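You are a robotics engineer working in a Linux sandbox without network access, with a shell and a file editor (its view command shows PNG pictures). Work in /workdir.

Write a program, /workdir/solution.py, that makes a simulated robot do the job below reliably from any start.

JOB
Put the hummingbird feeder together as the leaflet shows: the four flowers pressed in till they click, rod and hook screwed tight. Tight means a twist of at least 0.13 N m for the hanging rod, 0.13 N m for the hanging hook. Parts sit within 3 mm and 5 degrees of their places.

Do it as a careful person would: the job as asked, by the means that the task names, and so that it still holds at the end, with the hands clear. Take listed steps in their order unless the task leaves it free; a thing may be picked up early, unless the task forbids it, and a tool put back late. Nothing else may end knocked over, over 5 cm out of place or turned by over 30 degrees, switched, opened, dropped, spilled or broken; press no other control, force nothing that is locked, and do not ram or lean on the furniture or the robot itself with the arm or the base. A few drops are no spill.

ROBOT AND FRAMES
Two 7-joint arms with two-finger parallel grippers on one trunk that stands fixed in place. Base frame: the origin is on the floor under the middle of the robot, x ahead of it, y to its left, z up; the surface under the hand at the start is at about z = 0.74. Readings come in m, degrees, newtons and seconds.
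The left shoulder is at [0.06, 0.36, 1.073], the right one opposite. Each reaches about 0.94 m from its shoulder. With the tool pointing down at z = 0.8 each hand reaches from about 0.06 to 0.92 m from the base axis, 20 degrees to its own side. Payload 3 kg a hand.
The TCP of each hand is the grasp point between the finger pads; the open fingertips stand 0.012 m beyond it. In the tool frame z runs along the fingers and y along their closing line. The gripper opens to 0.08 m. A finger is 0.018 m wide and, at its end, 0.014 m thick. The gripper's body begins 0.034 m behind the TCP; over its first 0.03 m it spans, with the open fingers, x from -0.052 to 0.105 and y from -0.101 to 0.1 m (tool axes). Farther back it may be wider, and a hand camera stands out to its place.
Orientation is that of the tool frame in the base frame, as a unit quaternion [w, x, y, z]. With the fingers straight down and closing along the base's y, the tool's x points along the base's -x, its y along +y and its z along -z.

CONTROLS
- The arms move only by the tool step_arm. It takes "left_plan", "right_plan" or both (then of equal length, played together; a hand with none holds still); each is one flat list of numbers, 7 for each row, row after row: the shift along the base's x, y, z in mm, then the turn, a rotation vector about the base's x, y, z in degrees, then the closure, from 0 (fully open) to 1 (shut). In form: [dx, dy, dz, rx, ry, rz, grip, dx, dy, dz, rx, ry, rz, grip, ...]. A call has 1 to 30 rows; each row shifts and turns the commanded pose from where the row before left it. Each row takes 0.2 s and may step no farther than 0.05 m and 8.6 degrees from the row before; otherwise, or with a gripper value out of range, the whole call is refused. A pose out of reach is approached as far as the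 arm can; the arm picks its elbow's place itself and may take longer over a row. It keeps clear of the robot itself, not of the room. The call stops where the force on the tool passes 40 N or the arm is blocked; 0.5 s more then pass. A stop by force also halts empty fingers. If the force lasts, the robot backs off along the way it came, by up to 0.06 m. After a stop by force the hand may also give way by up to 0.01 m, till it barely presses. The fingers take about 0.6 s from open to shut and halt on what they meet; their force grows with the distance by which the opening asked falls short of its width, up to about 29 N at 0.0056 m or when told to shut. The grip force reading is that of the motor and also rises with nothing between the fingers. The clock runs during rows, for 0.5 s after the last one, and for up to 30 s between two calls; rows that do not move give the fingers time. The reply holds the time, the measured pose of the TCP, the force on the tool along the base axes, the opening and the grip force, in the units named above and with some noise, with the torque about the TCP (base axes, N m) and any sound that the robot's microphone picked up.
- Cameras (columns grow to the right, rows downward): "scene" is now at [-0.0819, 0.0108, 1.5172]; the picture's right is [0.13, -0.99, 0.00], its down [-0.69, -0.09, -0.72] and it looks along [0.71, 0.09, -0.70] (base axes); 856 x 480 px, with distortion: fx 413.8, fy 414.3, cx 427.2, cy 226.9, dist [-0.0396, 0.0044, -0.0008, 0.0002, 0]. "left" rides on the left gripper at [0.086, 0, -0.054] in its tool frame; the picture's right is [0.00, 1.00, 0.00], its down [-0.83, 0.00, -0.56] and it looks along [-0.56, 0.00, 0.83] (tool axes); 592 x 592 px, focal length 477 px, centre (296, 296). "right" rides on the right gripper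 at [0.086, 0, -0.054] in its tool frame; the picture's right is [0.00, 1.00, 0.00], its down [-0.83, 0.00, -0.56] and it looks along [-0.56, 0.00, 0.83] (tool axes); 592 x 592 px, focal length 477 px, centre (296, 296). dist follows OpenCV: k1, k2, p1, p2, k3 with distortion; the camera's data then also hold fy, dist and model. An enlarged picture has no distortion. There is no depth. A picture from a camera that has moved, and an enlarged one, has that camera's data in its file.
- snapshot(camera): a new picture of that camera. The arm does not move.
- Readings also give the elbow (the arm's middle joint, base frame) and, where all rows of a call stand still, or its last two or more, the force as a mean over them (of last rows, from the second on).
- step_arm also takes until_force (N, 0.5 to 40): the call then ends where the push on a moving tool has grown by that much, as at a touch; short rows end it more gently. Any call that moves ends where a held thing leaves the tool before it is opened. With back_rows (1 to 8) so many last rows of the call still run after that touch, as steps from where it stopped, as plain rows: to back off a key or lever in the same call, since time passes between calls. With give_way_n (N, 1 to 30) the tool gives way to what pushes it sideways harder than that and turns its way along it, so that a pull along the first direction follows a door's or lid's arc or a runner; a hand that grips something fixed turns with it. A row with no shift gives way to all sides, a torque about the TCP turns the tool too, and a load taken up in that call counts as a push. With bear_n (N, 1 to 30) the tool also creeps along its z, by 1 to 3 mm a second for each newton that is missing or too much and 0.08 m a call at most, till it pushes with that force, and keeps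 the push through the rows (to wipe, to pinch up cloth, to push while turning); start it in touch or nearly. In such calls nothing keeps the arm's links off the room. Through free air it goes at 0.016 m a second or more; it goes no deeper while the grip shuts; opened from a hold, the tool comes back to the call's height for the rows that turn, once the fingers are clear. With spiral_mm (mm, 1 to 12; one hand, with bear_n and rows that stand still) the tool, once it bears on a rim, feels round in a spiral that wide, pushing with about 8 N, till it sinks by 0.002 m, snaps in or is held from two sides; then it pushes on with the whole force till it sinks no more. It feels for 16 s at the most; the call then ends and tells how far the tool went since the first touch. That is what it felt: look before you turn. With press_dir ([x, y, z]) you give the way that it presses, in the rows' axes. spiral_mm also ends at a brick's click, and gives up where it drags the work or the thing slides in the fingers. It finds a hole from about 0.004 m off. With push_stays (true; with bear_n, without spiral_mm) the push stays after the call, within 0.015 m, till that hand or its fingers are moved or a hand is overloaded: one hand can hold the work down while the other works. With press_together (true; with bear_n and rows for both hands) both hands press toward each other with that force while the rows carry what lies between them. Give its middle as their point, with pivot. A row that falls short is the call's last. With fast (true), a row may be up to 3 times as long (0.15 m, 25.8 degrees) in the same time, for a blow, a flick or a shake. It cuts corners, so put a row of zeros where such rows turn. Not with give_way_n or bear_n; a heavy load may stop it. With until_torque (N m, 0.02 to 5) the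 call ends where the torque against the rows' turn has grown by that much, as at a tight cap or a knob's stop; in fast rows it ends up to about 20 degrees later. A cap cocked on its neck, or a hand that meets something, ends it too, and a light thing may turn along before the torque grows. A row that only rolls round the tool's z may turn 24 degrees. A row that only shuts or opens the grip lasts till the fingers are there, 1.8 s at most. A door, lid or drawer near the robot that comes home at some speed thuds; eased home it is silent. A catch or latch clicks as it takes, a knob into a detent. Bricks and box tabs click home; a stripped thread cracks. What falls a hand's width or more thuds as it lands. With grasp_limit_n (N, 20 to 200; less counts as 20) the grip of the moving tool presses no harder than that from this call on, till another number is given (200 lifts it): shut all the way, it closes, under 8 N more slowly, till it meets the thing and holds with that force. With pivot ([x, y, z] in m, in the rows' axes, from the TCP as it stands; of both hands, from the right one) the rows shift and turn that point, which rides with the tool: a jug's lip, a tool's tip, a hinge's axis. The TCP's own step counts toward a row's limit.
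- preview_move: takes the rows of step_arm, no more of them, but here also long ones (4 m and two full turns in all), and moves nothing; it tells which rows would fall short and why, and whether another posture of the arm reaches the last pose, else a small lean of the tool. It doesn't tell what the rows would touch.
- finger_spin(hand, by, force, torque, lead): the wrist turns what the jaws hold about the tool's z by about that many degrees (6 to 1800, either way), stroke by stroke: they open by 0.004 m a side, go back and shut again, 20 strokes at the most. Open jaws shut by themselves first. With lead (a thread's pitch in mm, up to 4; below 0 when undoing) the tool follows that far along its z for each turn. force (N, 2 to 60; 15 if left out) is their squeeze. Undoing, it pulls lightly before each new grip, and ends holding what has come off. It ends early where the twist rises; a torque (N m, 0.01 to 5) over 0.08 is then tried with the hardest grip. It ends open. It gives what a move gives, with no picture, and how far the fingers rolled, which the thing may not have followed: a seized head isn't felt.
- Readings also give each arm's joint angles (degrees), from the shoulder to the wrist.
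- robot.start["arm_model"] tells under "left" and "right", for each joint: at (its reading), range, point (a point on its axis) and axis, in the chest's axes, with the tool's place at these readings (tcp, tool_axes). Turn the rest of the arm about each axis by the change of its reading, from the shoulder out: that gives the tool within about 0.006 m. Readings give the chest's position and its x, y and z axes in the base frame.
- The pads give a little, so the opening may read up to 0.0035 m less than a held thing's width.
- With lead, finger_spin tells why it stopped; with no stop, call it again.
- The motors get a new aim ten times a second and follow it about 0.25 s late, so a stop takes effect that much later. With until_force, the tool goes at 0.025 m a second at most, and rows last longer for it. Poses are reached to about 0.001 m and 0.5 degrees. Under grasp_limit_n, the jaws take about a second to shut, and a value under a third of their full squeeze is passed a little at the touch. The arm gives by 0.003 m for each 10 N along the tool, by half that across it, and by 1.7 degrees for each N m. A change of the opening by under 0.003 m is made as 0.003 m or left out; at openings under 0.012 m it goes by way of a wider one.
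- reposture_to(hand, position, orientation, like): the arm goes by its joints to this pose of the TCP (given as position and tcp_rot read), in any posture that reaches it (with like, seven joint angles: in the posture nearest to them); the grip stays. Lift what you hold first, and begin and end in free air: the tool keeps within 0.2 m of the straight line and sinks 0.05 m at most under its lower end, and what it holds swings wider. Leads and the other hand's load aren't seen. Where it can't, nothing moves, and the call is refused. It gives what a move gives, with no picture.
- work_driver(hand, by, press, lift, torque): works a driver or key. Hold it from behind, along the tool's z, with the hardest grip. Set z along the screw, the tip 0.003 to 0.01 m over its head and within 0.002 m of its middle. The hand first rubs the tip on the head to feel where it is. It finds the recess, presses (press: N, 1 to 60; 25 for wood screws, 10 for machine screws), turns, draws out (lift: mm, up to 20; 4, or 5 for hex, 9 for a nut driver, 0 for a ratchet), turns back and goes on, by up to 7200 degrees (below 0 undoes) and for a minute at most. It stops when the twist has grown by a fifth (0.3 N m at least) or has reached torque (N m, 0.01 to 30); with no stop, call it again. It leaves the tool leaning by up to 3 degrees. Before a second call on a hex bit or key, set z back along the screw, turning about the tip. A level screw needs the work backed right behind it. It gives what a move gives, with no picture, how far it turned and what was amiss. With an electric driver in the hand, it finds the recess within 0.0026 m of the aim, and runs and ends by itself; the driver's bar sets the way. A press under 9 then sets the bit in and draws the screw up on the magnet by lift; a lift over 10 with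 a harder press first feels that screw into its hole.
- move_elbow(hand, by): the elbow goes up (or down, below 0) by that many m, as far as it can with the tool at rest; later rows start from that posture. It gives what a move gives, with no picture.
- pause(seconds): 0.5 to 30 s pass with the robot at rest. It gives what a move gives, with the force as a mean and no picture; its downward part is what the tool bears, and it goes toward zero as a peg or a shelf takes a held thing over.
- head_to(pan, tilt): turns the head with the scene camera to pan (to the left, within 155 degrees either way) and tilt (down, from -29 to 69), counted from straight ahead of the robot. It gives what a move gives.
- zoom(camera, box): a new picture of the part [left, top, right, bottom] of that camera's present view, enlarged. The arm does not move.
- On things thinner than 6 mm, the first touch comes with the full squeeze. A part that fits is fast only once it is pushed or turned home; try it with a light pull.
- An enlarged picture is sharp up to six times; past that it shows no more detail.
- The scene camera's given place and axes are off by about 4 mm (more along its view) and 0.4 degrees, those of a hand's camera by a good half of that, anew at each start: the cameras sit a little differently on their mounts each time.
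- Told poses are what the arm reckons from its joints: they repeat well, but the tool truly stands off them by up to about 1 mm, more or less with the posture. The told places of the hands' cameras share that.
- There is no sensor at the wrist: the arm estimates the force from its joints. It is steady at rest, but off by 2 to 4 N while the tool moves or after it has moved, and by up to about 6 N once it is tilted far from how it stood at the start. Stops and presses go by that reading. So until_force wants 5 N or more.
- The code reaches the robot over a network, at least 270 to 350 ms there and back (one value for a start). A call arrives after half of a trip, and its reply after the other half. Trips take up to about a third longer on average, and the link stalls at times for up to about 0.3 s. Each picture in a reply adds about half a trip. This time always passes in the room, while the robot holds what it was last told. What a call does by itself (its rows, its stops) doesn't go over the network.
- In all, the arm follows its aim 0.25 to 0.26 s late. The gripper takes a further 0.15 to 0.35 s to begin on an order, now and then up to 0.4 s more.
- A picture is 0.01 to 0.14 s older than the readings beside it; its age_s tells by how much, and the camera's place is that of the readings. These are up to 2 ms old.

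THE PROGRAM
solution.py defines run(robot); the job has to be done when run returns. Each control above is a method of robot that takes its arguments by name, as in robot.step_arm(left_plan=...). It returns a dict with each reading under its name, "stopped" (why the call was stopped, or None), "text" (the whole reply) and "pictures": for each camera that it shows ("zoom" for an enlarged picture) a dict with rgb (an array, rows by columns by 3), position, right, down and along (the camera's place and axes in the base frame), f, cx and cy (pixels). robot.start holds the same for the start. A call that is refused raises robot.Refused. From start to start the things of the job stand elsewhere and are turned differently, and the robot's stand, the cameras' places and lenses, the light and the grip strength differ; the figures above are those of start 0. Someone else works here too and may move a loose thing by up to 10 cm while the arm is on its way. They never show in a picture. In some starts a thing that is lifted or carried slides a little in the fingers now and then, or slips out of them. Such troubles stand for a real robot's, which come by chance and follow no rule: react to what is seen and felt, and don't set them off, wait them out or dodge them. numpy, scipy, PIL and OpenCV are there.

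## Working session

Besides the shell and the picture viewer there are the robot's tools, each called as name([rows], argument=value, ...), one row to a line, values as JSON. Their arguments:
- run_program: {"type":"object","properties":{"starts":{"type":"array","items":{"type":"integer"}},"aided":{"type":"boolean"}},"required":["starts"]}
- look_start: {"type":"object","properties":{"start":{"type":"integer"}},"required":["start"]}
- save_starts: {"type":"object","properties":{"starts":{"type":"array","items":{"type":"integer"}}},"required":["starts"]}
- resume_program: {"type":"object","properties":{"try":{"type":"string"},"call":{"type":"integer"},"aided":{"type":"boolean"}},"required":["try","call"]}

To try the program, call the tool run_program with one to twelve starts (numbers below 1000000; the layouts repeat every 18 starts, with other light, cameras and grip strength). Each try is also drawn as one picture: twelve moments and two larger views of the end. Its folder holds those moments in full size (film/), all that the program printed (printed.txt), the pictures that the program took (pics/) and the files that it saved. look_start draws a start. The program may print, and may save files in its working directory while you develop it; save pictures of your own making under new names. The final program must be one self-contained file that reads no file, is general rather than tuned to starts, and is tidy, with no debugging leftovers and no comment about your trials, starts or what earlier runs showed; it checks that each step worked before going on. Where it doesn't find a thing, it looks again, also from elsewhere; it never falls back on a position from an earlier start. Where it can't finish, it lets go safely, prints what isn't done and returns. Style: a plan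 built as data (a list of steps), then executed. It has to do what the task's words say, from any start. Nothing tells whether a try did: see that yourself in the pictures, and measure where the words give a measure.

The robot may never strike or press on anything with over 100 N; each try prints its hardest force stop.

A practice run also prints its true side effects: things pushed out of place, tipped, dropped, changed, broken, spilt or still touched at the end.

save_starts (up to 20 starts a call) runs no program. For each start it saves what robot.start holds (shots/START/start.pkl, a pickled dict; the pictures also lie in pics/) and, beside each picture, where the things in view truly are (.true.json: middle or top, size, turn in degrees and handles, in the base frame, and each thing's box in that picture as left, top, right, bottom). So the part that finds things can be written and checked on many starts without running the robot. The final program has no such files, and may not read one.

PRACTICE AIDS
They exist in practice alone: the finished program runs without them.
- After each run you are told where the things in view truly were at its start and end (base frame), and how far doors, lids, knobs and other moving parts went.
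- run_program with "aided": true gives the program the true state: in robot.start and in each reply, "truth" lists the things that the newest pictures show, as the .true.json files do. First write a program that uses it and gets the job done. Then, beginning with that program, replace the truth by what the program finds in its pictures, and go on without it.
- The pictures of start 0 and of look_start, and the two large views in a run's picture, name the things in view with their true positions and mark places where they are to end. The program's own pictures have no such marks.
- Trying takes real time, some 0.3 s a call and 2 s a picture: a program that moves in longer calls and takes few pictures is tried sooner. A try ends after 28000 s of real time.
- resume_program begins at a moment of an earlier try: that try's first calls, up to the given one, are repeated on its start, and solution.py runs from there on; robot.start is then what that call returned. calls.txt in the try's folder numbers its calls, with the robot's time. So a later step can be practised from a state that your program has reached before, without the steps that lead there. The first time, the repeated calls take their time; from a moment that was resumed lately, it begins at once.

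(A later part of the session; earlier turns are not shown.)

```bash
cd /workdir; cat dev/p6_scene.py dev/p7_planner.py
```

```text
# ---------------------------------------------------------------- the table and what is on it

PARTS = (DISH, COVER, FLOWER, FLOWER, FLOWER, FLOWER, ROD, MOAT, HOOK)
SURE = 0.45
BACK = grid(np.arange(0.89, 1.06, 0.005), np.arange(-0.5, 0.7, 0.005), [TABLE])[:, :, 0]


class Scene:
    """The board, the loose parts, and the parts that have become the feeder."""

    def __init__(self, edge):
        self.board, self.loose, self.feeder, self.unseen = None, [], [], []
        self.near, self.bare = edge, np.zeros(BACK.shape[:2], bool)

    @property
    def things(self):
        return [thing for thing in (self.board, *self.loose, *self.feeder) if thing]

    def besides(self, *things):
        return [thing for thing in self.things if thing not in things]

    def mounted(self, shape):
        return [thing for thing in self.feeder if thing.shape is shape]

    def missing(self, held=()):
        shapes = [BOARD, *PARTS]
        for thing in (*self.things, *held):
            shapes.remove(thing.shape)
        return shapes

    def add(self, thing):
        """Notes a thing; one seen at about the height of the table or of the board's floor rests right on it."""
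        gap = min(thing.cloud[:, 2].min() - np.array([TABLE, TABLE + 8 * MM]), key=abs)
        thing.pose = shifted(thing.pose, -UP * gap * (abs(gap) < 3.3 * MM))
        if thing.shape is BOARD:
            self.board = thing
        else:
            self.loose.append(thing)

    def note_bare(self, views):
        """Notes where the table behind the parts shows bare; elsewhere something may stand on it."""
        for view in views:
            colour = view.sample(cv2.blur(view.rgb, (5, 5)), view.project(BACK)) + 4
            table = norm(np.log(colour / colour[..., 1:2] / TABLE_HUE)) < 0.24
            spots = BACK.reshape(-1, 3)
            seen = ~view.hidden(spots)
            parts = view.among(self.things, None, BACK.mean((0, 1))).hidden(spots, behind=0) & seen
            self.bare |= ndimage.median_filter((seen & table.ravel() | parts).reshape(table.shape), 5)

    def shift_feeder(self, part, T):
        """Slides and turns the whole feeder on the table so that one of its parts gets to a pose."""
        change = upright(pose([*place(T)[:2], place(part.pose)[2]], axes(T))) @ inverse(part.pose)
        for thing in self.feeder:
            thing.pose = change @ thing.pose

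    def obstacles(self, focus=None, but=None):
        """The things as balls: coarse ones, and fine ones round a point."""
        found = [balls(np.array([[0, 0, -9.]]), 0)]
        for thing in self.besides(but) + self.unseen:
            coarse = carry(thing.pose, thing.shape.sparse)
            if focus is not None:
                fine = thing.cloud
                found.append(balls(fine[norm(fine - focus) < 0.06], 0))
                coarse = coarse[np.abs(norm(coarse - focus) - 0.18) < 0.125]
            found.append(balls(coarse, 2 * MM))
        found = np.vstack(found)
        return found[np.abs(found[:, 2] - TABLE) > 2 * MM]

    def room(self, poses, boxes):
        """How far a tool stays above the table, and short of whatever stands behind the parts."""
        x, y, z = np.moveaxis(carry(poses, box_points(boxes, 0.08)), -1, 0)
        free = ndimage.minimum_filter(np.cumprod(self.bare, 0).sum(0), 9)
        far = np.interp(y, BACK[0, :, 1], BACK[0, 0, 0] + 0.005 * free)
        return np.minimum(z - TABLE, far + 0.3 * (z - TABLE) - x).min(-1)

    def free_spots(self, radius, ys, but=None):
        """Spots on the near part of the table, and how far a round thing would stand from all others there."""
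        spots = grid(np.arange(self.near + 0.1, 0.7, 0.01), ys, [TABLE]).reshape(-1, 3)
        gaps = [cdist(spots[:, :2], carry(thing.pose, thing.shape.sparse)[:, :2]).min(1) + 0.035 * (thing.shape is COVER)
                for thing in self.besides(but)]
        return spots, np.min(gaps, 0) - radius

    def find_big(self, shape, views, centre, floor=TABLE, doubt=STANDING):
        found = best_fit(shape, flat_guesses(shape, views, centre, floor), views, doubt, reaches=COARSE, slack=1.5)
        return found.pose if found.score > (0.38 if shape is BOARD else 0.55) else None

    def find_cover(self, views, centre):
        """The cover's pose, on the table or else on top of something."""
        found = self.find_big(COVER, views, centre)
        for height in (0.028, 0.012, 0.044):
            if found is None:
                found = self.find_big(COVER, views, centre, TABLE + height, FREE)
        return found

    def feeder_spin(self, views, most, load=None):
        """By how much the cover has turned, at the most by so many degrees, from where its spokes and flowers show."""
        cover, flowers = self.mounted(COVER)[0], self.mounted(FLOWER)
        spins = np.arange(-most, most, 0.5)
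        frames, merit = cover.pose @ pose(R=turn(UP, spins)), -np.abs(spins) / 1000
        spokes = [np.vstack(around(np.linspace((81, y, 10.7), (89, y, 14.9), 5) @ turn(UP, 45).T, 4)) for y in (0, -4.5, 4.5)]
        petals, beyond = (np.vstack([circle(radius, 13.5, n=18) for radius in radii]) for radii in ((4, 10, 13), (19, 21)))
        for view in views:
            view = view.among({*self.besides(cover, *flowers, *self.mounted(DISH)), load} - {None}, None, cover.middle)
            middle, *sides = (view.shows("red", carry(frames, points * MM)) for points in spokes)
            merit += np.nansum(middle - np.maximum(*sides), 1) / 10
            for port in PORTS:
                inner, outer = (np.nansum(view.shows("yellow", carry(frames, (port + points) * MM)), 1) / len(points)
                                for points in (petals, beyond))
                filled = any(norm(place(flower.pose) - carry(cover.pose, port * MM)) < 0.01 for flower in flowers)
                merit += inner - outer if filled else -inner
        return spins[np.argmax(merit)]

    def turn_feeder(self, views, most, load=None):
        """Takes up the turn that the feeder shows, and returns it."""
        cover, spin = self.mounted(COVER)[0], self.feeder_spin(views, most, load)
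        self.shift_feeder(cover, cover.pose @ pose(R=turn(UP, spin)))
        return spin

# ---------------------------------------------------------------- choosing grips, postures and paths

class Hold:
    """Grips on one section of a part, as poses of the TCP in the part's frame, and what they are good for.

    From a grip the part can be mounted, or passed to the other hand, or only be shifted to a better spot.
    """

    def __init__(self, use, width, play, grips, costs, level):
        self.use, self.grips, self.costs, self.level = use, grips, costs, level * MM
        self.width, self.opening, self.least = width * MM, (width + play) * MM, max(width - 4.5, 1.5) * MM
        self.boxes = gripper_boxes(self.opening, self.width)


def across(use, width, play, level, tilts, below=False, spins=range(0, 360, 15), backs=(0, 2, 4)):
    """The jaws close across the part's axis; the fingers reach to `level` on it, from above or from below (mm)."""
    tilt, spin, back = grid(tilts, spins, backs).reshape(-1, 3).T
    R, side = turn(Y, tilt) @ DOWN, np.where(tilt < 0, -1, 1)
    corner = np.outer(side * np.interp(np.abs(tilt), [0, 20, 45, 70, 90], [9, 4.5, 0.5, -4, -8]), X)
    offset = np.einsum("nij,nj->ni", R, np.c_[-9 * side, 0 * side, 12 + back])
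    grips = pose(UP * level * MM, turn(UP, spin) @ turn(X, 180 * below)) @ pose((corner - offset) * MM, R)
    return Hold(use, width, play, grips, 0.25 * back + (use == "mount") * (tilt / 55) ** 2, level)


def lengthwise(use, length, play, spins):
    """The jaws close along the hook's axis on its lowest `length` (mm); the fingertips stay short of its wire."""
    spin, roll, back = grid(spins, (90, 270), (0, 1)).reshape(-1, 3).T
    short = np.maximum(2.3 + 12 * np.cos(np.radians(spin)), 3.5) + back
    grips = pose(UP * length / 2 * MM, turn(UP, spin) @ turn(Y, 90) @ turn(UP, roll))
    return Hold(use, length, play, grips @ pose(np.outer(short + 12, UP) * MM, DOWN), short - 3.5, length / 2)


HOLDS = {
    DISH: [across("mount", 13.5, 16, 35.5, range(-30, 31, 10), backs=[0])],
    COVER: [across("mount", 29, 16, 15.5, range(-20, 21, 10), backs=[0])],
    FLOWER: [across("mount", 16, 8, 14.5, range(-30, 51, 10)),
             across("pass", 8.8, 8, 7.1, range(-60, 91, 10), below=True, backs=(0, 2)),
             across("shift", 16, 8, 14.5, (-90, -75, -60, -45, 60, 75, 90))],
    ROD: [across("mount", 20.7, 10, 86, [0], backs=[0]), across("pass", 5.4, 11, 38, (-90, -80, -70, -60)),
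          across("shift", 20.7, 10, 80, (-30, -20, -10, 10, 20, 30, 40), backs=[0]),
          across("shift", 20.7, 10, 76, (-90, 90))],
    MOAT: [across("mount", 49.5, 10, 7, range(-30, 41, 10)), across("pass", 49.5, 10, 18, range(-40, 91, 10), below=True)],
    HOOK: [across("mount", 4, 12, 41.5, [0], spins=(0, 180), backs=[0]),
           across("pass", 21.8, 7, 0, (-90, -85), spins=range(0, 360, 10), backs=(0, 2, 4, 5)),
           across("pass", 21.8, 7, 14, (60, 70, 80), below=True, spins=range(0, 360, 10)),
           across("shift", 4, 12, 41.5, (-30, -15, 15, 30), spins=(0, 180), backs=[0]),
           lengthwise("shift", 17.5, 7, range(66, 295, 6))],
}
TURNING = (HOLDS[ROD][0], HOLDS[HOOK][0])
DETOURS = {"mount": 0, "pass": 3, "shift": 9}
APPROACH = 0.05
Option = namedtuple("Option", "cost index pose posture")
Pickup = namedtuple("Pickup", "cost hand thing hold grip use posture")
Meeting = namedtuple("Meeting", "cost giver taker hold grip")


def tightness(gaps, ample=6 * MM):
    """What it costs to pass that close to something."""
    return np.where(gaps > ample / 8, 6 * np.maximum(1 - gaps / ample, 0) ** 2, np.inf)


def raised(T, height):
    return shifted(T, np.multiply.outer(np.maximum(height - place(T)[..., 2], 0), UP))


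def spun(poses, step=15):
    """The poses, each turned in steps about the vertical through it."""
    poses = np.reshape(poses, (-1, 1, 4, 4))
    return pose(place(poses), turn(UP, np.arange(0, 360, step)) @ axes(poses)).reshape(-1, 4, 4)


class Planner:
    """Picks the cheapest of many candidate poses; moves nothing."""

    def __init__(self, scene, hands):
        self.scene, self.hands = scene, hands

    def other(self, hand):
        return self.hands[hand is self.hands[0]]

    def clearance(self, poses, costs, boxes, obstacles, ample=6 * MM):
        """The costs of the poses, with their nearness to the table and to the obstacles added."""
        costs = costs + tightness(self.scene.room(poses, boxes) * 1.5, ample)
        possible = np.isfinite(costs)
        costs[possible] += tightness(box_gaps(poses[possible], boxes, obstacles), ample)
        return costs

    def options(self, hand, poses, costs, links=None, shell=None):
        """The poses that the arm reaches, clear of another arm's links and shell; the cheapest first."""
        stretch = norm(place(backed(poses, 0.207)) - hand.arm.points[0])
        order = np.argsort(costs + np.maximum(stretch - 0.7, 0) * 20 + (stretch > 0.81) * 1e3)[:120]
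        order = order[np.isfinite(costs[order])]
        if not len(order):
            return []
        q, room = hand.arm.postures(poses[order])
        total = costs[order] + np.where(room > 3, 25 / (np.abs(room) + 3), np.inf)
        if links is not None:
            gaps = ball_gaps(hand.arm.balls(q), np.vstack([links, shell]))
            total += tightness(np.minimum(gaps, box_gaps(poses[order], hand.boxes(), links)) - 0.02, 0.05)
        return [Option(total[i], order[i], poses[order[i]], q[i]) for i in np.argsort(total) if np.isfinite(total[i])]

    def pickups(self, thing):
        """The best few ways for either hand to take a loose thing."""
        obstacles, own, found = self.scene.obstacles(thing.middle, but=thing), balls(thinned(thing.cloud, 3 * MM), 0), []
        for hold in HOLDS[thing.shape]:
            poses = thing.pose @ hold.grips
            slant = angle(axis(poses), -UP)
            costs = self.clearance(poses, np.where(slant < 78, hold.costs + (slant / 70) ** 2, np.inf), hold.boxes, obstacles)
            for moved, boxes, others in ((shifted(poses, UP * 0.02), hold.boxes, obstacles), (poses, hold.boxes[2:], own)):
                costs[np.isinf(self.clearance(moved, costs, boxes, others))] = np.inf
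            for hand in self.hands:
                found += [Pickup(best.cost + DETOURS[hold.use], hand, thing, hold, hold.grips[best.index], hold.use, best.posture)
                          for best in self.options(hand, poses, costs)[:12:4]]
        return found

    def pickup(self, things, seats):
        """The cheapest way to take one of the things; a grip from which it can't go on serves to shift it."""
        best = None
        for way in sorted((way for thing in things for way in self.pickups(thing)), key=lambda way: way.cost):
            if best and way.cost > best.cost - 1:
                break
            onward = (self.delivery(way.hand, way.hold, inverse(way.grip), seats) if way.use == "mount" else
                      self.meeting(way.hand, way.thing.shape, way.hold, inverse(way.grip)) if way.use == "pass" else None)
            way = (way._replace(cost=way.cost + onward.cost) if onward else
                   way._replace(cost=way.cost + 2 + DETOURS["shift"] - DETOURS[way.use], use="shift"))
            best = min(best or way, way, key=lambda way: way.cost)
        return best

    def delivery(self, hand, hold, seat, seats):
        """The best pose of the tool for setting its load onto one of the seats; its camera looks toward the other hand."""
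        poses = spun(seats) @ inverse(seat)
        costs = self.clearance(poses, 0.4 * (1 - hand.side * axes(poses)[:, 1, 0]), hold.boxes,
                               self.scene.obstacles(place(seats).mean(0)))
        return min(self.options(hand, poses, costs), default=None,
                   key=lambda option: option.cost + (hold in TURNING) * max(240 - hand.arm.spare(option.posture), 0) / 25)

    def meeting(self, giver, shape, given, seat):
        """Poses in which the other hand can take the giver's load by its final hold."""
        taker, hold = self.other(giver), HOLDS[shape][0]
        fingers = balls(carry(inverse(seat), box_points(given.boxes, 5 * MM)), 0)
        grips = hold.grips[hold.costs < 0.01]
        beside = tightness(box_gaps(grips, hold.boxes, fingers) - 3 * MM, 8 * MM)
        if np.isinf(beside).all():
            return None
        azimuth, slant, spin, y, z = grid(taker.side * np.array([50, 90, 130]), (10, 40, 70, 100), range(0, 360, 30),
                                          (-0.15, -0.03), (0.9, 0.97, 1.04)).reshape(-1, 5).T
        parts = pose(np.c_[0 * y + self.scene.near + 0.18, y, z], turn(UP, azimuth) @ turn(Y, slant) @ turn(UP, spin))
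        obstacles, poses = self.scene.obstacles()[::3], parts @ inverse(seat)
        costs = (z - 0.9) * 6 + (angle(axis(poses), -giver.side * Y - UP) / 60) ** 2 + (slant / 110) ** 2
        costs[np.argsort(costs)[400:]] = np.inf
        costs = self.clearance(poses, costs, given.boxes, obstacles, 0.06)
        found = []
        for offer in self.options(giver, poses, costs)[:24:2]:
            takes = parts[offer.index] @ grips
            shell = balls(carry(offer.pose, box_points(given.boxes, 0.03)), 0)
            costs = self.clearance(takes, beside, hold.boxes, obstacles, 0.06)
            for take in self.options(taker, takes, costs, giver.arm.balls(offer.posture)[0], shell)[:1]:
                found.append(Meeting(offer.cost + take.cost, offer, take, hold, grips[take.index]))
        return min(found, key=lambda meeting: meeting.cost, default=None)

    def lookout(self, worker, points):
        """A pose from which the other hand's camera sees the points past the worker, across the worker's own view."""
        watcher, focus = self.other(worker), points.mean(0)
        azimuth, elevation, distance = grid(range(0, 360, 15), (18, 26, 36), (0.27, 0.34)).reshape(-1, 3).T
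        R = tool(azimuth, elevation - 44)
        eyes = focus + turn(UP, azimuth) @ turn(Y, -elevation) @ X * distance[:, None]
        poses = np.concatenate([[watcher.pose], pose(eyes - R @ place(CAMERA), R)])
        costs = self.clearance(poses, 0, gripper_boxes(WIDE), np.vstack([self.scene.obstacles()[::2], worker.shell()]), 0.07)
        screens, own = worker.screens()[4:], place(worker.pose @ CAMERA) - focus
        for i in np.flatnonzero(np.isfinite(costs)):
            camera = poses[i] @ CAMERA
            way = place(camera) - focus
            hidden = np.any([blocked(place(camera), points, *screen) for screen in screens], 0)
            costs[i] += (12 * hidden.mean() + ((angle(way, own) - 95) / 35) ** 2 + (angle(axis(camera), -way) / 22) ** 4
                         + 5 * norm(way) + ((angle(way, UP) - 62) / 15) ** 2 + 0.7 * (i > 0))
        return next(iter(self.options(watcher, poses, costs, worker.links(), worker.shell())), None)

    def route(self, hand, goal, posture):
        """Poses and postures by which the arm gets to the goal: straight up, across by its joints, straight down."""
        other, boxes = self.other(hand), hand.boxes()
        things, arm = self.scene.obstacles(but=hand.load), np.vstack([other.links(), other.shell()[::2]])
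        for height in (0, 0.86, 0.92, 0.98, 1.05):
            ends = raised(np.array([hand.pose, goal]), height)
            q, room = hand.arm.solve(ends, [hand.joints, posture])
            if room[1] < 0:
                continue
            path = np.vstack([np.linspace(hand.joints, q[0], 5), np.linspace(*q, 35), np.linspace(q[1], posture, 5)])
            poses = hand.arm.forward(path)[0]
            way = np.r_[0, np.cumsum(norm(np.diff(carry(poses, box_points(boxes)), axis=0)).max(1))]
            gaps = np.minimum(box_gaps(poses, boxes, things), self.scene.room(poses, boxes))
            need = np.minimum(np.minimum(gaps[0] + 0.1 * way, gaps[-1] + 0.1 * (way[-1] - way)), 0.035) - 2 * MM
            apart = np.minimum(box_gaps(poses, boxes, arm), ball_gaps(hand.arm.balls(path), arm))
            if np.all(gaps >= need) and apart.min() > min(apart[0] - 2 * MM, 0.02):
                return ends, q
```

```bash
cd /workdir; sed -n 1,290p dev/p8_builder.py
```

```text
# ---------------------------------------------------------------- doing the work

SWEEPS = [((0.73, 0.28), (130, -130)), ((0.73, -0.1), (130, -130)), ((0.62, 0.08), (130, -130)),
          ((0.68, -0.22), (150, -100)), ((0.74, 0.1), (115, -155)), ((0.64, -0.08), (115, -155)), ((0.66, 0.32), (115, -155))]
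HOVER = 0.014
LOOSE = 0.045
POKES = [0 * X, 0 * X, *around(X * 1.2 * MM, 5), *around(X * 2.2 * MM, 7)]
# Pushes on a screw (N). The feeder's friction on the table holds about 0.012 N m of twist for each newton.
LIGHT, FIRM, HARD = 7, 16, 23


class Builder:
    """The skills of the two hands."""

    def __init__(self, robot):
        self.link = Link(robot)
        self.hands = [Hand(self.link, name) for name in HANDS]
        self.scene = Scene(near_edge(robot.start["pictures"]["scene"]))
        self.planner = Planner(self.scene, self.hands)
        self.other = self.planner.other

    # ------------------------------------------------------------ getting about

    def travel(self, hand, goal, posture=None, yielding=True):
        """Takes a hand to a pose in free air; if the other arm is in the way, that is parked first."""
        q, room = hand.arm.postures(goal) if posture is None else hand.arm.solve(goal, posture)
        if room[0] < 0:
            raise Trouble(f"a pose is out of the {hand.name} hand's reach")
        if norm(np.r_[difference(hand.pose, goal)] / np.repeat([2 * MM, 1], 3)) < 1:
            return
        route = self.planner.route(hand, goal, q[0])
        if not route and yielding:
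            self.park(self.other(hand), False)
            route = self.planner.route(hand, goal, q[0])
        if not route and norm(place(goal) - place(self.parking(hand))) > 0.01:
            self.park(hand, False)
            route = self.planner.route(hand, goal, q[0])
        if not route:
            raise Trouble(f"there is no free way for the {hand.name} arm")
        (start, end), postures = route
        if norm(place(start) - place(hand.pose)) > 3 * MM:
            hand.move(start, pace=0.035)
        try:
            hand.repose(end, postures[1])
        except Refusal:
            for between in np.linspace(*postures, 4)[1:]:
                hand.repose(hand.arm.forward(between)[0][0], between)
        if norm(place(goal) - place(end)) > 3 * MM and hand.move(goal)["stopped"]:
            raise Trouble(f"the {hand.name} hand met something on its way")

    def parking(self, hand):
        return pose([0.45, hand.side * 0.45, 1.02], DOWN)

    def park(self, hand, yielding=True):
        self.travel(hand, self.parking(hand), yielding=yielding)

    def withdraw(self, hand, opening):
        hand.jaws(opening)
        hand.move(backed(hand.pose, APPROACH))

    # ------------------------------------------------------------ finding things

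    def overlook(self, centre, azimuths):
        """Two pictures of the table round a centre, from two sides."""
        pairs = sorted(zip(self.hands, azimuths), key=lambda pair: pair[0].side * (place(pair[0].pose)[1] - centre[1]))
        for first, (hand, azimuth) in zip((True, False), pairs):
            if not hand.load:
                hand.jaws(WIDE)
            self.travel(hand, pose(centre + turn(UP, azimuth) @ [0.2, 0, 0.375], tool(azimuth)), yielding=first)
        for hand in self.hands:
            if not hand.calibrated and not hand.load:
                hand.calibrate()
            if hand.balance is None:
                hand.balance_colours()
        return [hand.look() for hand in self.hands]

    def sweeps(self, feeder_first):
        """Centres and azimuths from which to overlook the table."""
        scene = self.scene
        sweeps = SWEEPS[1:] + SWEEPS[:1] if scene.mounted(COVER) else SWEEPS
        if feeder_first and scene.feeder:
            sweeps = [(np.maximum(place(scene.feeder[0].pose)[:2], (0.6, -1)), (130, -130)), *sweeps]
        return [(np.array([*centre, TABLE]), azimuths) for centre, azimuths in sweeps]

    def survey(self, step, feeder_first=True):
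        """Finds the feeder, the board and all loose parts anew, from further places till none is missing."""
        scene = self.scene
        scene.unseen, scene.board, scene.loose = scene.besides(*scene.feeder), None, []
        for centre, azimuths in self.sweeps(feeder_first):
            try:
                views = self.overlook(centre, azimuths)
            except Trouble:
                continue
            if self.find_feeder(views, centre) and feeder_first:
                self.find_on_seats(step)
            for shape in {DISH, COVER, BOARD}.intersection(scene.missing()):
                found = scene.find_cover(views, centre) if shape is COVER else scene.find_big(shape, views, centre)
                if found is not None and abs(place(found)[1] - centre[1]) < 0.24:
                    scene.add(Thing(shape, found))
            if scene.board or centre[1] < 0.2:
                self.find_small(views, centre)
            scene.note_bare(views)
            if not scene.missing():
                break
        scene.unseen = []

    def close_ups(self, point, radius, colour):
        return [hand.look(point, radius).among(self.scene.things, colour, point) for hand in self.hands]

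    def find_on_seats(self, step):
        """Looks whether the step's part already stands on one of its seats."""
        shape = step.shape
        for seat in self.seats(step):
            if shape in self.scene.missing() and all(norm(place(seat) - place(t.pose)) > 0.01 for t in self.scene.loose):
                views = self.close_ups(carry(seat, shape.middle), shape.radius + 0.02, shape.colour)
                starts = [seat @ pose(UP * lift * MM, turn(UP, spin)) for lift in (0, 5) for spin in range(0, shape.repeat or 1, 20)]
                found = best_fit(shape, starts, views, (3, 3, 4, 3, 3, 20))
                if found.score > 0.55 and in_view(shape, found):
                    self.scene.add(Thing(shape, found.pose))

    def find_small(self, views, centre):
        """Looks closely at every lump of a missing part's colour."""
        scene = self.scene
        for colour in ("yellow", "red"):
            tried = []
            while shapes := {shape for shape in scene.missing() if shape.colour == colour and shape is not COVER}:
                middles = [(lump.min(0) + lump.max(0)) / 2 for lump in lumps(colour, views, centre, scene.things)]
                point = next((p for p in middles if all(norm(p - q) > 0.015 for q in tried)), None)
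                if point is None:
                    break
                tried.append(point)
                thing = recognise(shapes, self.close_ups(point, max(shape.radius for shape in shapes) + 0.025, colour), point)
                if thing and all(norm(thing.middle - known.middle) > 0.01 for known in scene.things if known.shape is thing.shape):
                    scene.add(thing)

    def find_feeder(self, views, centre, load=None):
        """Takes up the feeder's place and turn from pictures in which it may have moved; tells whether it showed."""
        scene = self.scene
        if not scene.feeder:
            return False
        base = (scene.mounted(COVER) or scene.feeder)[0]
        found = scene.find_big(base.shape, views, centre, place(base.pose)[2])
        if found is None:
            return False
        scene.shift_feeder(base, pose(place(found), axes(base.pose)))
        if base.shape is COVER:
            scene.turn_feeder(views, 180, load)
        return True

    def sight(self, hand, thing, doubt, starts=None):
        """Brings a thing's pose up to date from the hand's own camera, close by."""
        view = hand.look(thing.middle, thing.shape.radius + 0.012)
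        view = view.among(self.scene.besides(thing), thing.shape.colour, thing.middle)
        found = best_fit(thing.shape, starts or hand.nudged(thing.pose), [view], doubt, slack=0.05)
        if found.score < SURE:
            raise Trouble(f"the {thing.shape.name} is not where it should be")
        thing.pose = found.pose

    def sight_load(self, hand):
        """Finds how the load sits in the fingers, in which it may have slid or swung."""
        moves = [pose(np.array([x, 0, z]) * MM, turn(Y, spin)) for x, z, spin in
                 ((0, 0, 0), (0, 0, 15), (0, 0, -15), (0, 5, 0), (4, 0, 0), (-4, 0, 0), (0, 3, 35), (0, 3, -35))]
        self.sight(hand, hand.load, (2, 2, 2, 10, 10, 10), [hand.pose @ move @ hand.seat for move in moves])
        hand.seat = inverse(hand.pose) @ hand.load.pose

    def compare(self, hand, part, base):
        """Fits a part and the base that it goes on in pictures of both hands; returns their fits."""
        watcher, scene = self.other(hand), self.scene
        views = [hand.look(), watcher.look(carry(part.pose, UP * 5 * MM), max(part.shape.radius, 0.05) + 0.01)]
        views[1].screens += hand.screens()
        things, doubts = (part, base), ((3, 3, 3, 8, 8, 8), (4, 4, 1, 0.3, 0.3, 4))
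        for reaches in ((6, 5, 4, 3, 2), (2, 1.5, 1, 0.7, 0.7)):
            sets = [[view.among([t for t in {*scene.things, part} if t is not thing], thing.shape.colour, part.middle)
                     for view in views] for thing in things]
            fits = fit_together([t.shape for t in things], [t.pose for t in things], sets, doubts, reaches, (0.05, 2.5))
            if reaches[0] > 2:
                part.pose, views = fits[0].pose, fits[0].views
                scene.shift_feeder(base, fits[1].pose)
                if base.shape is COVER:
                    scene.turn_feeder(views, 45, part)
        return fits

    # ------------------------------------------------------------ taking and passing parts

    def close_in(self, hand, thing, hold, grip):
        """Goes from the approach pose onto a thing, with a last look at it, and shuts the jaws."""
        self.sight(hand, thing, (3, 3, 2, 3, 3, 3))
        goal = thing.pose @ grip
        hand.settle(backed(goal, 0.03))
        hand.move(goal, until_force=7)
        if norm(place(goal) - place(hand.pose)) > 3 * MM:
            hand.move(goal, until_force=7)
        if norm(place(goal) - place(hand.pose)) > 3 * MM:
            raise Trouble(f"the {hand.name} hand met something short of the {thing.shape.name}")
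        hand.take(thing, hold)

    def grasp(self, things, step):
        """Takes hold of one of the things where it lies; returns how."""
        way = self.planner.pickup(things, self.seats(step))
        if way is None:
            raise Trouble(f"no {step.shape.name} is in sight and within reach")
        way.hand.jaws(way.hold.opening)
        self.travel(way.hand, backed(way.thing.pose @ way.grip, APPROACH), way.posture)
        self.close_in(way.hand, way.thing, way.hold, way.grip)
        self.scene.loose.remove(way.thing)
        return way

    def fetch(self, step):
        """Gets a loose part of the step's shape into a hand that can mount it; returns that hand."""
        for _ in range(3):
            way = self.grasp([thing for thing in self.scene.loose if thing.shape is step.shape], step)
            way.hand.step(UP * 0.05, pace=0.008)
            if step.base:
                self.sight_load(way.hand)
            if way.use != "shift":
                return way.hand if way.use == "mount" else self.hand_over(way.hand)
            self.put_down(way.hand)
            self.survey(step, feeder_first=False)
        raise Trouble(f"the {step.shape.name} offers no grip by which to mount it")

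    def hand_over(self, giver):
        taker, thing = self.other(giver), giver.load
        meeting = self.planner.meeting(giver, thing.shape, giver.hold, giver.seat)
        if meeting is None:
            raise Trouble(f"the hands cannot meet to pass the {thing.shape.name}")
        self.travel(giver, meeting.giver.pose, meeting.giver.posture)
        taker.jaws(meeting.hold.opening)
        self.travel(taker, backed(meeting.taker.pose, APPROACH), meeting.taker.posture, yielding=False)
        self.sight_load(giver)
        self.close_in(taker, Thing(thing.shape, thing.pose), meeting.hold, meeting.grip)
        self.withdraw(giver, giver.hold.opening)
        return taker

    def put_down(self, hand):
        """Sets the load on a free spot of the table: upright if the grip allows, else as it lay before."""
        thing, hold, scene = hand.load, hand.hold, self.scene
        spots, gaps = scene.free_spots(thing.shape.radius, np.arange(-0.24, 0.3, 0.02))
        spot = spots[np.argmax(np.minimum(gaps, 0.09) - 0.1 * norm(spots[:, :2] - [0.65, 0]))]
        for rest, drop in ((axes(upright(thing.pose)), 0), (hand.taken, 0), (hand.taken, 0.004), (hand.taken, 0.015)):
            poses = spun(pose(spot + UP * (drop - (thing.shape.corners @ rest.T)[:, 2].min()), rest)) @ inverse(hand.seat)
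            options = self.planner.options(hand, poses, self.planner.clearance(poses, 0, hold.boxes, scene.obstacles(spot)))
            if options:
                self.travel(hand, shifted(options[0].pose, UP * 0.02), options[0].posture)
                hand.step(-UP * 0.021, until_force=6)
                scene.loose.append(thing)
                return self.withdraw(hand, hold.opening)
        raise Trouble(f"there is no place to put the {thing.shape.name} down")

    def recover(self):
        """Frees both hands, from whatever state they are in."""
        for hand in sorted(self.hands, key=lambda hand: hand.load is not None):
            if hand.load in self.scene.feeder or hand.load and all(h.load for h in self.hands):
                self.withdraw(hand, hand.hold.opening)
            elif hand.load:
                hand.step(UP * 0.04)
            elif box_gaps(hand.pose[None], hand.boxes(), np.vstack([self.scene.obstacles(), self.other(hand).shell()]))[0] < 0.02:
                self.withdraw(hand, hand.opening + 8 * MM if hand.closure < 1 or hand.opening > MM else 0)
        for hand in self.hands:
            if hand.load:
                self.put_down(hand)

    # ------------------------------------------------------------ mounting parts

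    def seats(self, step):
        """The poses in which the step's part may end."""
        scene = self.scene
        if step.base is None:
            dish = next((thing for thing in scene.loose if thing.shape is DISH), None)
            spots, gaps = scene.free_spots(0.096, np.arange(0, 0.24, 0.01), but=dish)
            stretch = np.max([norm(spots - hand.arm.points[0] * [1, 1, 0] - UP * TABLE) for hand in self.hands], 0)
            return pose(spots[[np.argmax(np.minimum(gaps, 0.08) - 0.1 * stretch - np.maximum(stretch - 0.74, 0))]])
        seats = scene.mounted(step.base)[0].pose @ pose(np.array(step.seats) * MM)
        return np.array([T for T in seats if all(norm(place(T) - place(t.pose)) > 0.01 for t in scene.mounted(FLOWER))])

    def bring(self, hand, step):
        """Carries the load to above a seat; returns that seat."""
        seats = self.seats(step)
        best = self.planner.delivery(hand, hand.hold, hand.seat, seats)
        if best is None:
            raise Trouble(f"the {hand.name} hand cannot bring the {step.shape.name} to its place")
        self.travel(hand, shifted(best.pose, UP * (step.rim * MM + HOVER)), best.posture)
        return seats[np.argmin(norm(place(seats) - place(hand.load.pose)))]

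    def watch(self, hand, seat):
        """Sets the other hand where its camera sees the load and its seat."""
        watcher, part = self.other(hand), hand.load
        points = np.vstack([carry(part.pose, part.shape.sparse[part.shape.sparse[:, 2] < 0.025]),
                            place(seat) + circle(0.02, 0.01, n=16)])
        best = self.planner.lookout(hand, points)
        if best is None:
```

```bash
cd /workdir; sed -n 290,530p dev/p8_builder.py
```

```text
        if best is None:
            raise Trouble(f"the {watcher.name} hand finds no place to watch from")
        watcher.jaws(WIDE)
        self.travel(watcher, best.pose, best.posture, yielding=False)

    def align(self, hand, base, offset):
        """Brings the load upright over its seat on the base; returns the seat as seen, or None if that isn't near."""
        for _ in range(4):
            held, found = self.compare(hand, hand.load, base)
            if held.score < SURE:
                self.sight_load(hand)
                continue
            hand.seat, seat = inverse(hand.pose) @ held.pose, carry(found.pose, offset)
            if found.score < SURE * 0.75 or norm((seat - place(held.pose))[:2]) > 0.015:
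                return None
            goal = pose([*seat[:2], place(held.pose)[2]], axes(upright(held.pose))) @ inverse(hand.seat)
            shift, spin = difference(hand.pose, goal)
            if norm(shift) < 3 * MM and norm(spin) < 2.5:
                return seat
            hand.settle(goal)
        raise Trouble(f"the {hand.load.shape.name} does not line up with the {base.shape.name}")

    def regain_feeder(self, hand):
        """Looks for the feeder, with the load kept in the hand."""
        hand.step(UP * 0.04)
        for centre, azimuths in self.sweeps(feeder_first=True):
            if self.find_feeder(self.overlook(centre, azimuths), centre, hand.load):
                return
        raise Trouble("the feeder is not where it was")

    def seated(self, thing, step, height):
        """Whether a thing stands upright on one of the step's seats, at the most so many mm too high."""
        gaps = place(thing.pose) - place(self.seats(step))
        return (thing.shape is step.shape and angle(axis(thing.pose), UP) < 5
                and np.any((norm(gaps[:, :2]) < 6 * MM) & (gaps[:, 2] < height * MM)))

    def insert(self, step):
        """Gets the part into its seat; returns the hand, which still holds it, and the part as it will be when home."""
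        for thing in self.scene.loose:
            if self.seated(thing, step, step.entered + 2):
                return self.grasp([thing], step).hand, self.homed(thing, step)
        hand, base = self.fetch(step), self.scene.mounted(step.base)[0]
        offset = None
        for poke in POKES:
            if offset is None:
                seat = self.bring(hand, step)
                offset = place(inverse(base.pose) @ seat)
                self.watch(hand, seat)
            seat = self.align(hand, base, offset)
            if seat is None:
                self.regain_feeder(hand)
                offset = None
                continue
            above = pose(seat + poke + UP * (step.rim * MM + 3 * MM), axes(upright(hand.load.pose))) @ inverse(hand.seat)
            hand.move(shifted(above, UP * 2 * MM), until_force=10)
            if norm(place(above) - place(hand.pose)) > 5 * MM:
                raise Trouble(f"the {step.shape.name} met something above its place")
            hand.settle(above)
            for _ in range(2):
                hand.step(-UP * (place(hand.load.pose)[2] - seat[2] + MM), until_force=6)
                if place(hand.load.pose)[2] - seat[2] < step.entered * MM:
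                    return hand, self.homed(hand.load, step)
            hand.move(shifted(above, UP * (HOVER - 3 * MM)))
        raise Trouble(f"the {step.shape.name} does not go onto the {step.base.name}")

    def homed(self, thing, step):
        """The thing as it is when it is home in the nearest seat."""
        seats = place(self.seats(step))
        return Thing(thing.shape, pose(seats[np.argmin(norm(seats - place(thing.pose)))], axes(upright(thing.pose))))

    def leave(self, hand, part, step):
        """Lets go of a part and checks that it stays in its seat."""
        self.withdraw(hand, hand.hold.opening)
        seen = Thing(part.shape, part.pose)
        self.sight(hand, seen, (2, 2, 2, 3, 3, 8))
        if not self.seated(seen, step, 2.2):
            raise Trouble(f"the {part.shape.name} does not sit in its place")
        self.scene.feeder.append(self.homed(seen, step))

    def set_out(self, step):
        """Sets the dish where both hands can work on it."""
        hand = self.fetch(step)
        dish, seat = hand.load, self.bring(hand, step)
        hand.step(-UP * (place(dish.pose)[2] - TABLE + 2 * MM), until_force=6)
        self.withdraw(hand, hand.hold.opening)
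        dish.pose = seat
        self.sight(hand, dish, STANDING)
        self.scene.feeder.append(dish)

    def set_on(self, step):
        """Lays a part on its seat."""
        self.leave(*self.insert(step), step)

    def press_in(self, step):
        """Presses a part into its seat till it clicks; one that was in already stays silent under the hardest push."""
        self.link.heard = ""
        hand, part = self.insert(step)
        for force in (18, 26, 35):
            hand.step(-UP * 0.02, pace=0.002, until_force=force)
            if "snap" in self.link.heard or "click" in self.link.heard:
                self.scene.feeder.append(part)
                return self.withdraw(hand, hand.hold.opening)
        self.leave(hand, part, step)

    # ------------------------------------------------------------ screwing

    def screw_on(self, step):
        """Screws a part down till the whole feeder turns along with it, at last under a firm push against the table."""
        if not self.scene.mounted(step.shape):
            self.start_thread(self.insert(step)[0])
        part = self.scene.mounted(step.shape)[0]
        hand = self.come_over(part)
        for _ in range(30):
            spin = self.stroke(hand, part, 225 if hand.spare > 240 else 135, LIGHT)
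            if abs(spin) > 8 and self.seated(part, step, 1.6) and abs(self.stroke(hand, part, 45, FIRM)) > 12:
                self.stroke(hand, part, 45, HARD)
                return self.withdraw(hand, LOOSE)
        raise Trouble(f"the {part.shape.name} does not get tight")

    def start_thread(self, hand):
        """Turns the part as far as the wrist goes, so that its thread takes before it is let go."""
        part = hand.load
        self.park(self.other(hand), False)
        hand.roll(-np.clip(hand.spare - 15, 5, 230), about=place(part.pose), bear_n=LIGHT, press_dir=[0, 0, -1])
        self.scene.feeder.append(part)
        self.withdraw(hand, LOOSE)

    def come_over(self, part):
        """Sets a hand round a part on the feeder, with open jaws and its wrist wound back."""
        poses = upright(part.pose) @ HOLDS[part.shape][0].grips
        found = [(option.cost + 3 * norm(place(hand.pose) - part.middle) + abs(hand.arm.spare(option.posture) - 80) / 50, hand, option)
                 for hand in self.hands for option in self.planner.options(hand, poses, np.zeros(len(poses)))]
        if not found:
            raise Trouble(f"the {part.shape.name} is out of reach")
        _, hand, best = min(found, key=lambda entry: entry[0])
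        self.park(self.other(hand))
        hand.jaws(LOOSE)
        self.travel(hand, backed(best.pose, APPROACH), best.posture)
        self.sight_screw(hand, part)
        hand.move(shifted(self.screw_grip(hand, part), UP * 5 * MM), until_force=9)
        if norm(place(hand.pose) - place(self.screw_grip(hand, part))) > 0.02:
            raise Trouble(f"the {hand.name} hand met something short of the {part.shape.name}")
        self.rewind(hand, part)
        return hand

    def screw_grip(self, hand, part):
        """The upright grip on a part that is nearest to the hand's pose."""
        spin = wrapped(heading(axes(part.pose) @ X) - hand.azimuth, 180) if part.shape.repeat else 0
        return pose(carry(part.pose, place(HOLDS[part.shape][0].grips[0])), tool(hand.azimuth + spin))

    def sight_screw(self, hand, part):
        """Checks that a part stands on its thread; returns where."""
        starts = [T @ pose(R=turn(UP, spin)) for T in hand.nudged(part.pose) for spin in ((0, 20) if part.shape.repeat else (0,))]
        try:
            self.sight(hand, part, (3, 3, 1, 1, 1, 10), starts)
        except Trouble:
            self.scene.feeder.remove(part)
            self.scene.loose.append(part)
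            raise
        part.pose = upright(part.pose)
        return place(part.pose)

    def rewind(self, hand, part):
        """Turns the open hand back by half a turn, with a look from either side; returns how far the feeder has turned."""
        scene, spots = self.scene, [self.sight_screw(hand, part)]
        if hand.spare < 160:
            hand.roll(180, first=place(self.screw_grip(hand, part)) - place(hand.pose) + UP * 8 * MM)
            spots.append(self.sight_screw(hand, part))
        seen, cover = pose(np.mean(spots, 0), axes(part.pose)), scene.mounted(COVER)[0]
        scene.shift_feeder(cover, pose(place(seen), axes(cover.pose)))
        spin = scene.turn_feeder([hand.look()], 45)
        part.pose = seen
        return spin

    def stroke(self, hand, part, degrees, push):
        """One turn of the part under a push; returns how far the feeder turned along."""
        hand.move(self.screw_grip(hand, part))
        hand.take(part, HOLDS[part.shape][0])
        if push == LIGHT:
            hand.roll(-degrees, bear_n=push)
        else:
            hand.rows([STILL] * 4 + [(0 * X, -UP * degrees / 12)] * 12 + [STILL], bear_n=push)
            hand.rows([STILL] * 8, bear_n=3)
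        hand.jaws(LOOSE)
        return self.rewind(hand, part)


# ---------------------------------------------------------------- the plan

# seats: places on the base; rim: height over the seat at which the part first meets the base; entered: height at
# which it is surely in (all mm).
Step = namedtuple("Step", "text skill shape base seats rim entered", defaults=(None, None, 0, 0))
PLAN = [
    Step("set the dish out", Builder.set_out, DISH),
    Step("put the cover on the dish", Builder.set_on, COVER, DISH, [(0, 0, 28)], rim=22, entered=3),
    *(Step(f"press in flower {number}", Builder.press_in, FLOWER, COVER, PORTS, rim=8.6, entered=4)
      for number in (1, 2, 3, 4)),
    Step("screw the rod on", Builder.screw_on, ROD, COVER, [(0, 0, 24)], rim=12, entered=9),
    Step("slip the ant moat onto the rod", Builder.set_on, MOAT, ROD, [(0, 0, 94)], rim=35, entered=3),
    Step("screw the hook on", Builder.screw_on, HOOK, ROD, [(0, 0, 119)], rim=10, entered=7.5),
]
ATTEMPTS = 7


def patiently(action):
    """Repeats an action that may be interrupted by further trouble."""
    for _ in range(3):
        try:
            return action()
        except Trouble as trouble:
            print(f"  {trouble}")


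def carry_out(builder, step):
    for attempt in range(ATTEMPTS):
        try:
            if attempt or not builder.scene.things:
                builder.survey(step)
            step.skill(builder, step)
            return True
        except Trouble as trouble:
            print(f"{step.text}: {trouble}")
            patiently(builder.recover)
    return False


def run(robot):
    builder = Builder(robot)
    for hand in builder.hands:
        hand.calibrate()
    for number, step in enumerate(PLAN):
        if not carry_out(builder, step):
            print("Not done:", "; ".join(later.text for later in PLAN[number:]))
            break
        print("Done:", step.text)
    for hand in builder.hands:
        patiently(lambda: builder.park(hand))
```

```bash
cd /workdir; for s in 0 2 5 8; do echo "=== $s"; grep -v "travel\|add \|overlook" runs/037_start$s/log.txt | cut -c1-220; ls runs/037_start$s | tr '\n' ' '; done
```

```text
=== 0
[   2    0.0] survey 
[   8    7.1]  find_feeder  -> (False, [])
[  12   15.7]  find_feeder  -> (False, [])
[  26   15.7] pickup  -> right shift hold4 cost 14.2 [717.0, -85.3, 759.2] t91.3 h161
[  27   30.0]  park left
[  31   37.6] sight right hook 0.93 moved(tool) [-0.4, -1.5, 0.2] 0.6deg [717.3, -83.8, 759.0] t91.3 h162
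[  35   45.2] take hook -> 16.3
[  36   46.6]   ~ step_arm right {} stopped in row 4 (right hand): the held thing left the tool F [-0.5, -0.1, 0.0] at [720.3, -75.6, 796.2]
[  36   46.6] ## the hook slipped out of the right hand
[  36   46.6] recover 
[  37   48.3] survey 
[  42   56.2]  find_feeder  -> (False, [])
[  46   63.9]  find_feeder  -> (False, [])
[  60   63.9] pickup  -> None
[  60   63.9] ## no hook is in sight and within reach
[  60   63.9] recover 
[  60   63.9] survey 
[  64   81.3]  find_feeder  -> (False, [])
[  68   89.2]  find_feeder  -> (False, [])
[  82   89.2] pickup  -> right shift hold4 cost 14.8 [717.7, -80.5, 758.9] t89.7 h161
[  83  103.7]  park left
[  87  111.6] sight right hook 0.93 moved(tool) [0.1, 0.8, 0.4] 0.3deg [717.6, -81.3, 758.6] t90.0 h162
[  91  119.9] take hook -> 16.3
[  92  121.8]   ~ step_arm right {} stopped in row 6 (right hand): the held thing left the tool F [-1.7, 0.0, -0.1] at [720.4, -73.5, 816.5]
[  92  121.8] ## the hook slipped out of the right hand
[  92  121.8] recover 
calls.txt d0031_sight.pkl d0087_sight.pkl film film.png log.txt pics printed.txt solution.py v0031_sight_hook.jpg v0087_sight_hook.jpg === 2
[   2    0.0] survey 
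[   8    6.1]  find_feeder  -> (False, [])
[  12   14.9]  find_feeder  -> (False, [])
[  26   14.9] pickup  -> right shift hold4 cost 18.4 [715.8, 0.5, 760.9] t99.7 h149
[  27   28.3]  park left
[  31   37.2] sight right hook 0.89 moved(tool) [-0.9, 0.3, 0.6] 0.2deg [716.9, 0.1, 760.7] t99.5 h149
[  35   44.4] take hook -> 15.4
[  36   45.5]   ~ step_arm right {} stopped in row 3 (right hand): the held thing left the tool F [-0.3, 0.0, -1.8] at [715.7, 14.4, 791.3]
[  36   45.5] ## the hook slipped out of the right hand
[  36   45.5] recover 
[  37   47.3] survey 
[  42   54.2]  find_feeder  -> (False, [])
[  46   61.0]  find_feeder  -> (False, [])
[  60   61.0] pickup  -> right shift hold4 cost 17.5 [722.0, 0.1, 761.3] t100.2 h154
[  61   74.1]  park left
[  65   82.2] sight right hook 0.93 moved(tool) [-0.7, -0.1, 0.5] 1.0deg [722.3, -0.1, 761.4] t100.5 h153
[  69   89.2] take hook -> 14.6
[  70   90.4]   ~ step_arm right {} stopped in row 3 (right hand): the held thing left the tool F [1.8, 2.0, -3.0] at [719.6, 14.8, 792.6]
[  70   90.4] ## the hook slipped out of the right hand
[  70   90.4] recover 
[  71   92.0] survey 
[  76   99.5]  find_feeder  -> (False, [])
[  80  107.1]  find_feeder  -> (False, [])
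[  94  107.1] pickup  -> None
[  94  107.1] ## no hook is in sight and within reach
[  94  107.1] recover 
calls.txt d0031_sight.pkl d0065_sight.pkl film film.png log.txt pics printed.txt solution.py v0031_sight_hook.jpg v0065_sight_hook.jpg === 5
[   2    0.0] survey 
[   8    6.5]  find_feeder  -> (False, [])
[  12   15.3]  find_feeder  -> (False, [])
[  26   15.3] pickup  -> right shift hold4 cost 15.1 [781.7, -153.6, 757.0] t98.0 h-147
[  30   36.6] sight right hook 0.91 moved(tool) [2.5, 0.1, -2.6] 0.3deg [782.8, -152.6, 760.2] t97.7 h-147
[  33   42.5]   ~ step_arm right {'until_force': 7} stopped in row 4 (right hand): force F [1.1, -1.2, 0.8] at [772.1, -145.7, 773.3]
[  34   44.0] take hook -> 16.8
[  35   45.3]   ~ step_arm right {} stopped in row 3 (right hand): the held thing left the tool F [2.7, -1.1, 0.5] at [771.3, -146.4, 791.8]
[  35   45.3] ## the hook slipped out of the right hand
[  35   45.3] recover 
[  36   47.1] survey 
[  42   58.4]  find_feeder  -> (False, [])
[  46   66.0]  find_feeder  -> (False, [])
[  60   66.0] pickup  -> None
[  60   66.0] ## no hook is in sight and within reach
[  60   66.0] recover 
[  60   66.0] survey 
[  64   82.9]  find_feeder  -> (False, [])
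[  68   91.4]  find_feeder  -> (False, [])
[  82   91.4] pickup  -> None
[  82   91.4] ## no hook is in sight and within reach
[  82   91.4] recover 
calls.txt d0030_sight.pkl film film.png log.txt pics printed.txt solution.py v0030_sight_hook.jpg === 8
[   2    0.0] survey 
[   8    6.9]  find_feeder  -> (False, [])
[  12   16.1]  find_feeder  -> (False, [])
[  32   35.6]  find_feeder  -> (False, [])
[  38   43.8]  find_feeder  -> (False, [])
[  40   43.8] pickup  -> None
[  40   43.8] ## no hook is in sight and within reach
[  40   43.8] recover 
[  40   43.8] survey 
[  44   53.4]  find_feeder  -> (False, [])
[  48   61.1]  find_feeder  -> (False, [])
[  66   78.6]  find_feeder  -> (False, [])
[  72   88.4]  find_feeder  -> (False, [])
[  74   88.4] pickup  -> right shift hold4 cost 14.8 [833.8, -158.6, 752.5] t97.7 h-176
[  75   93.3]  park left
[  78  100.8] sight right hook 0.66 moved(tool) [-2.1, 0.5, 1.2] 1.1deg [831.5, -159.4, 750.8] t96.8 h-177
[  82  108.6] take hook -> 17.2
[  84  111.3] sight right hook 0.60 moved(tool) [0.8, -0.0, -0.7] 2.7deg [832.0, -159.4, 801.8] t99.4 h-177
[  84  111.3] put_down right
[  86  116.9]     ~ reposture_to right {} heard: thud | stopped (right hand): the held thing left the tool F [-1.1, 0.8, -0.3] at [812.1, -105.2, 979.9]
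[  86  116.9] ## the hook slipped out of the right hand
[  86  116.9] recover 
[  86  116.9] survey 
[  91  125.5]  find_feeder  -> (False, [])
[  95  133.4]  find_feeder  -> (False, [])
[ 109  133.4] pickup  -> None
[ 109  133.4] ## no hook is in sight and within reach
[ 109  133.4] recover 
calls.txt d0078_sight.pkl d0084_sight.pkl film film.png log.txt pics printed.txt solution.py v0078_sight_hook.jpg v0084_sight_hook.jpg 
```

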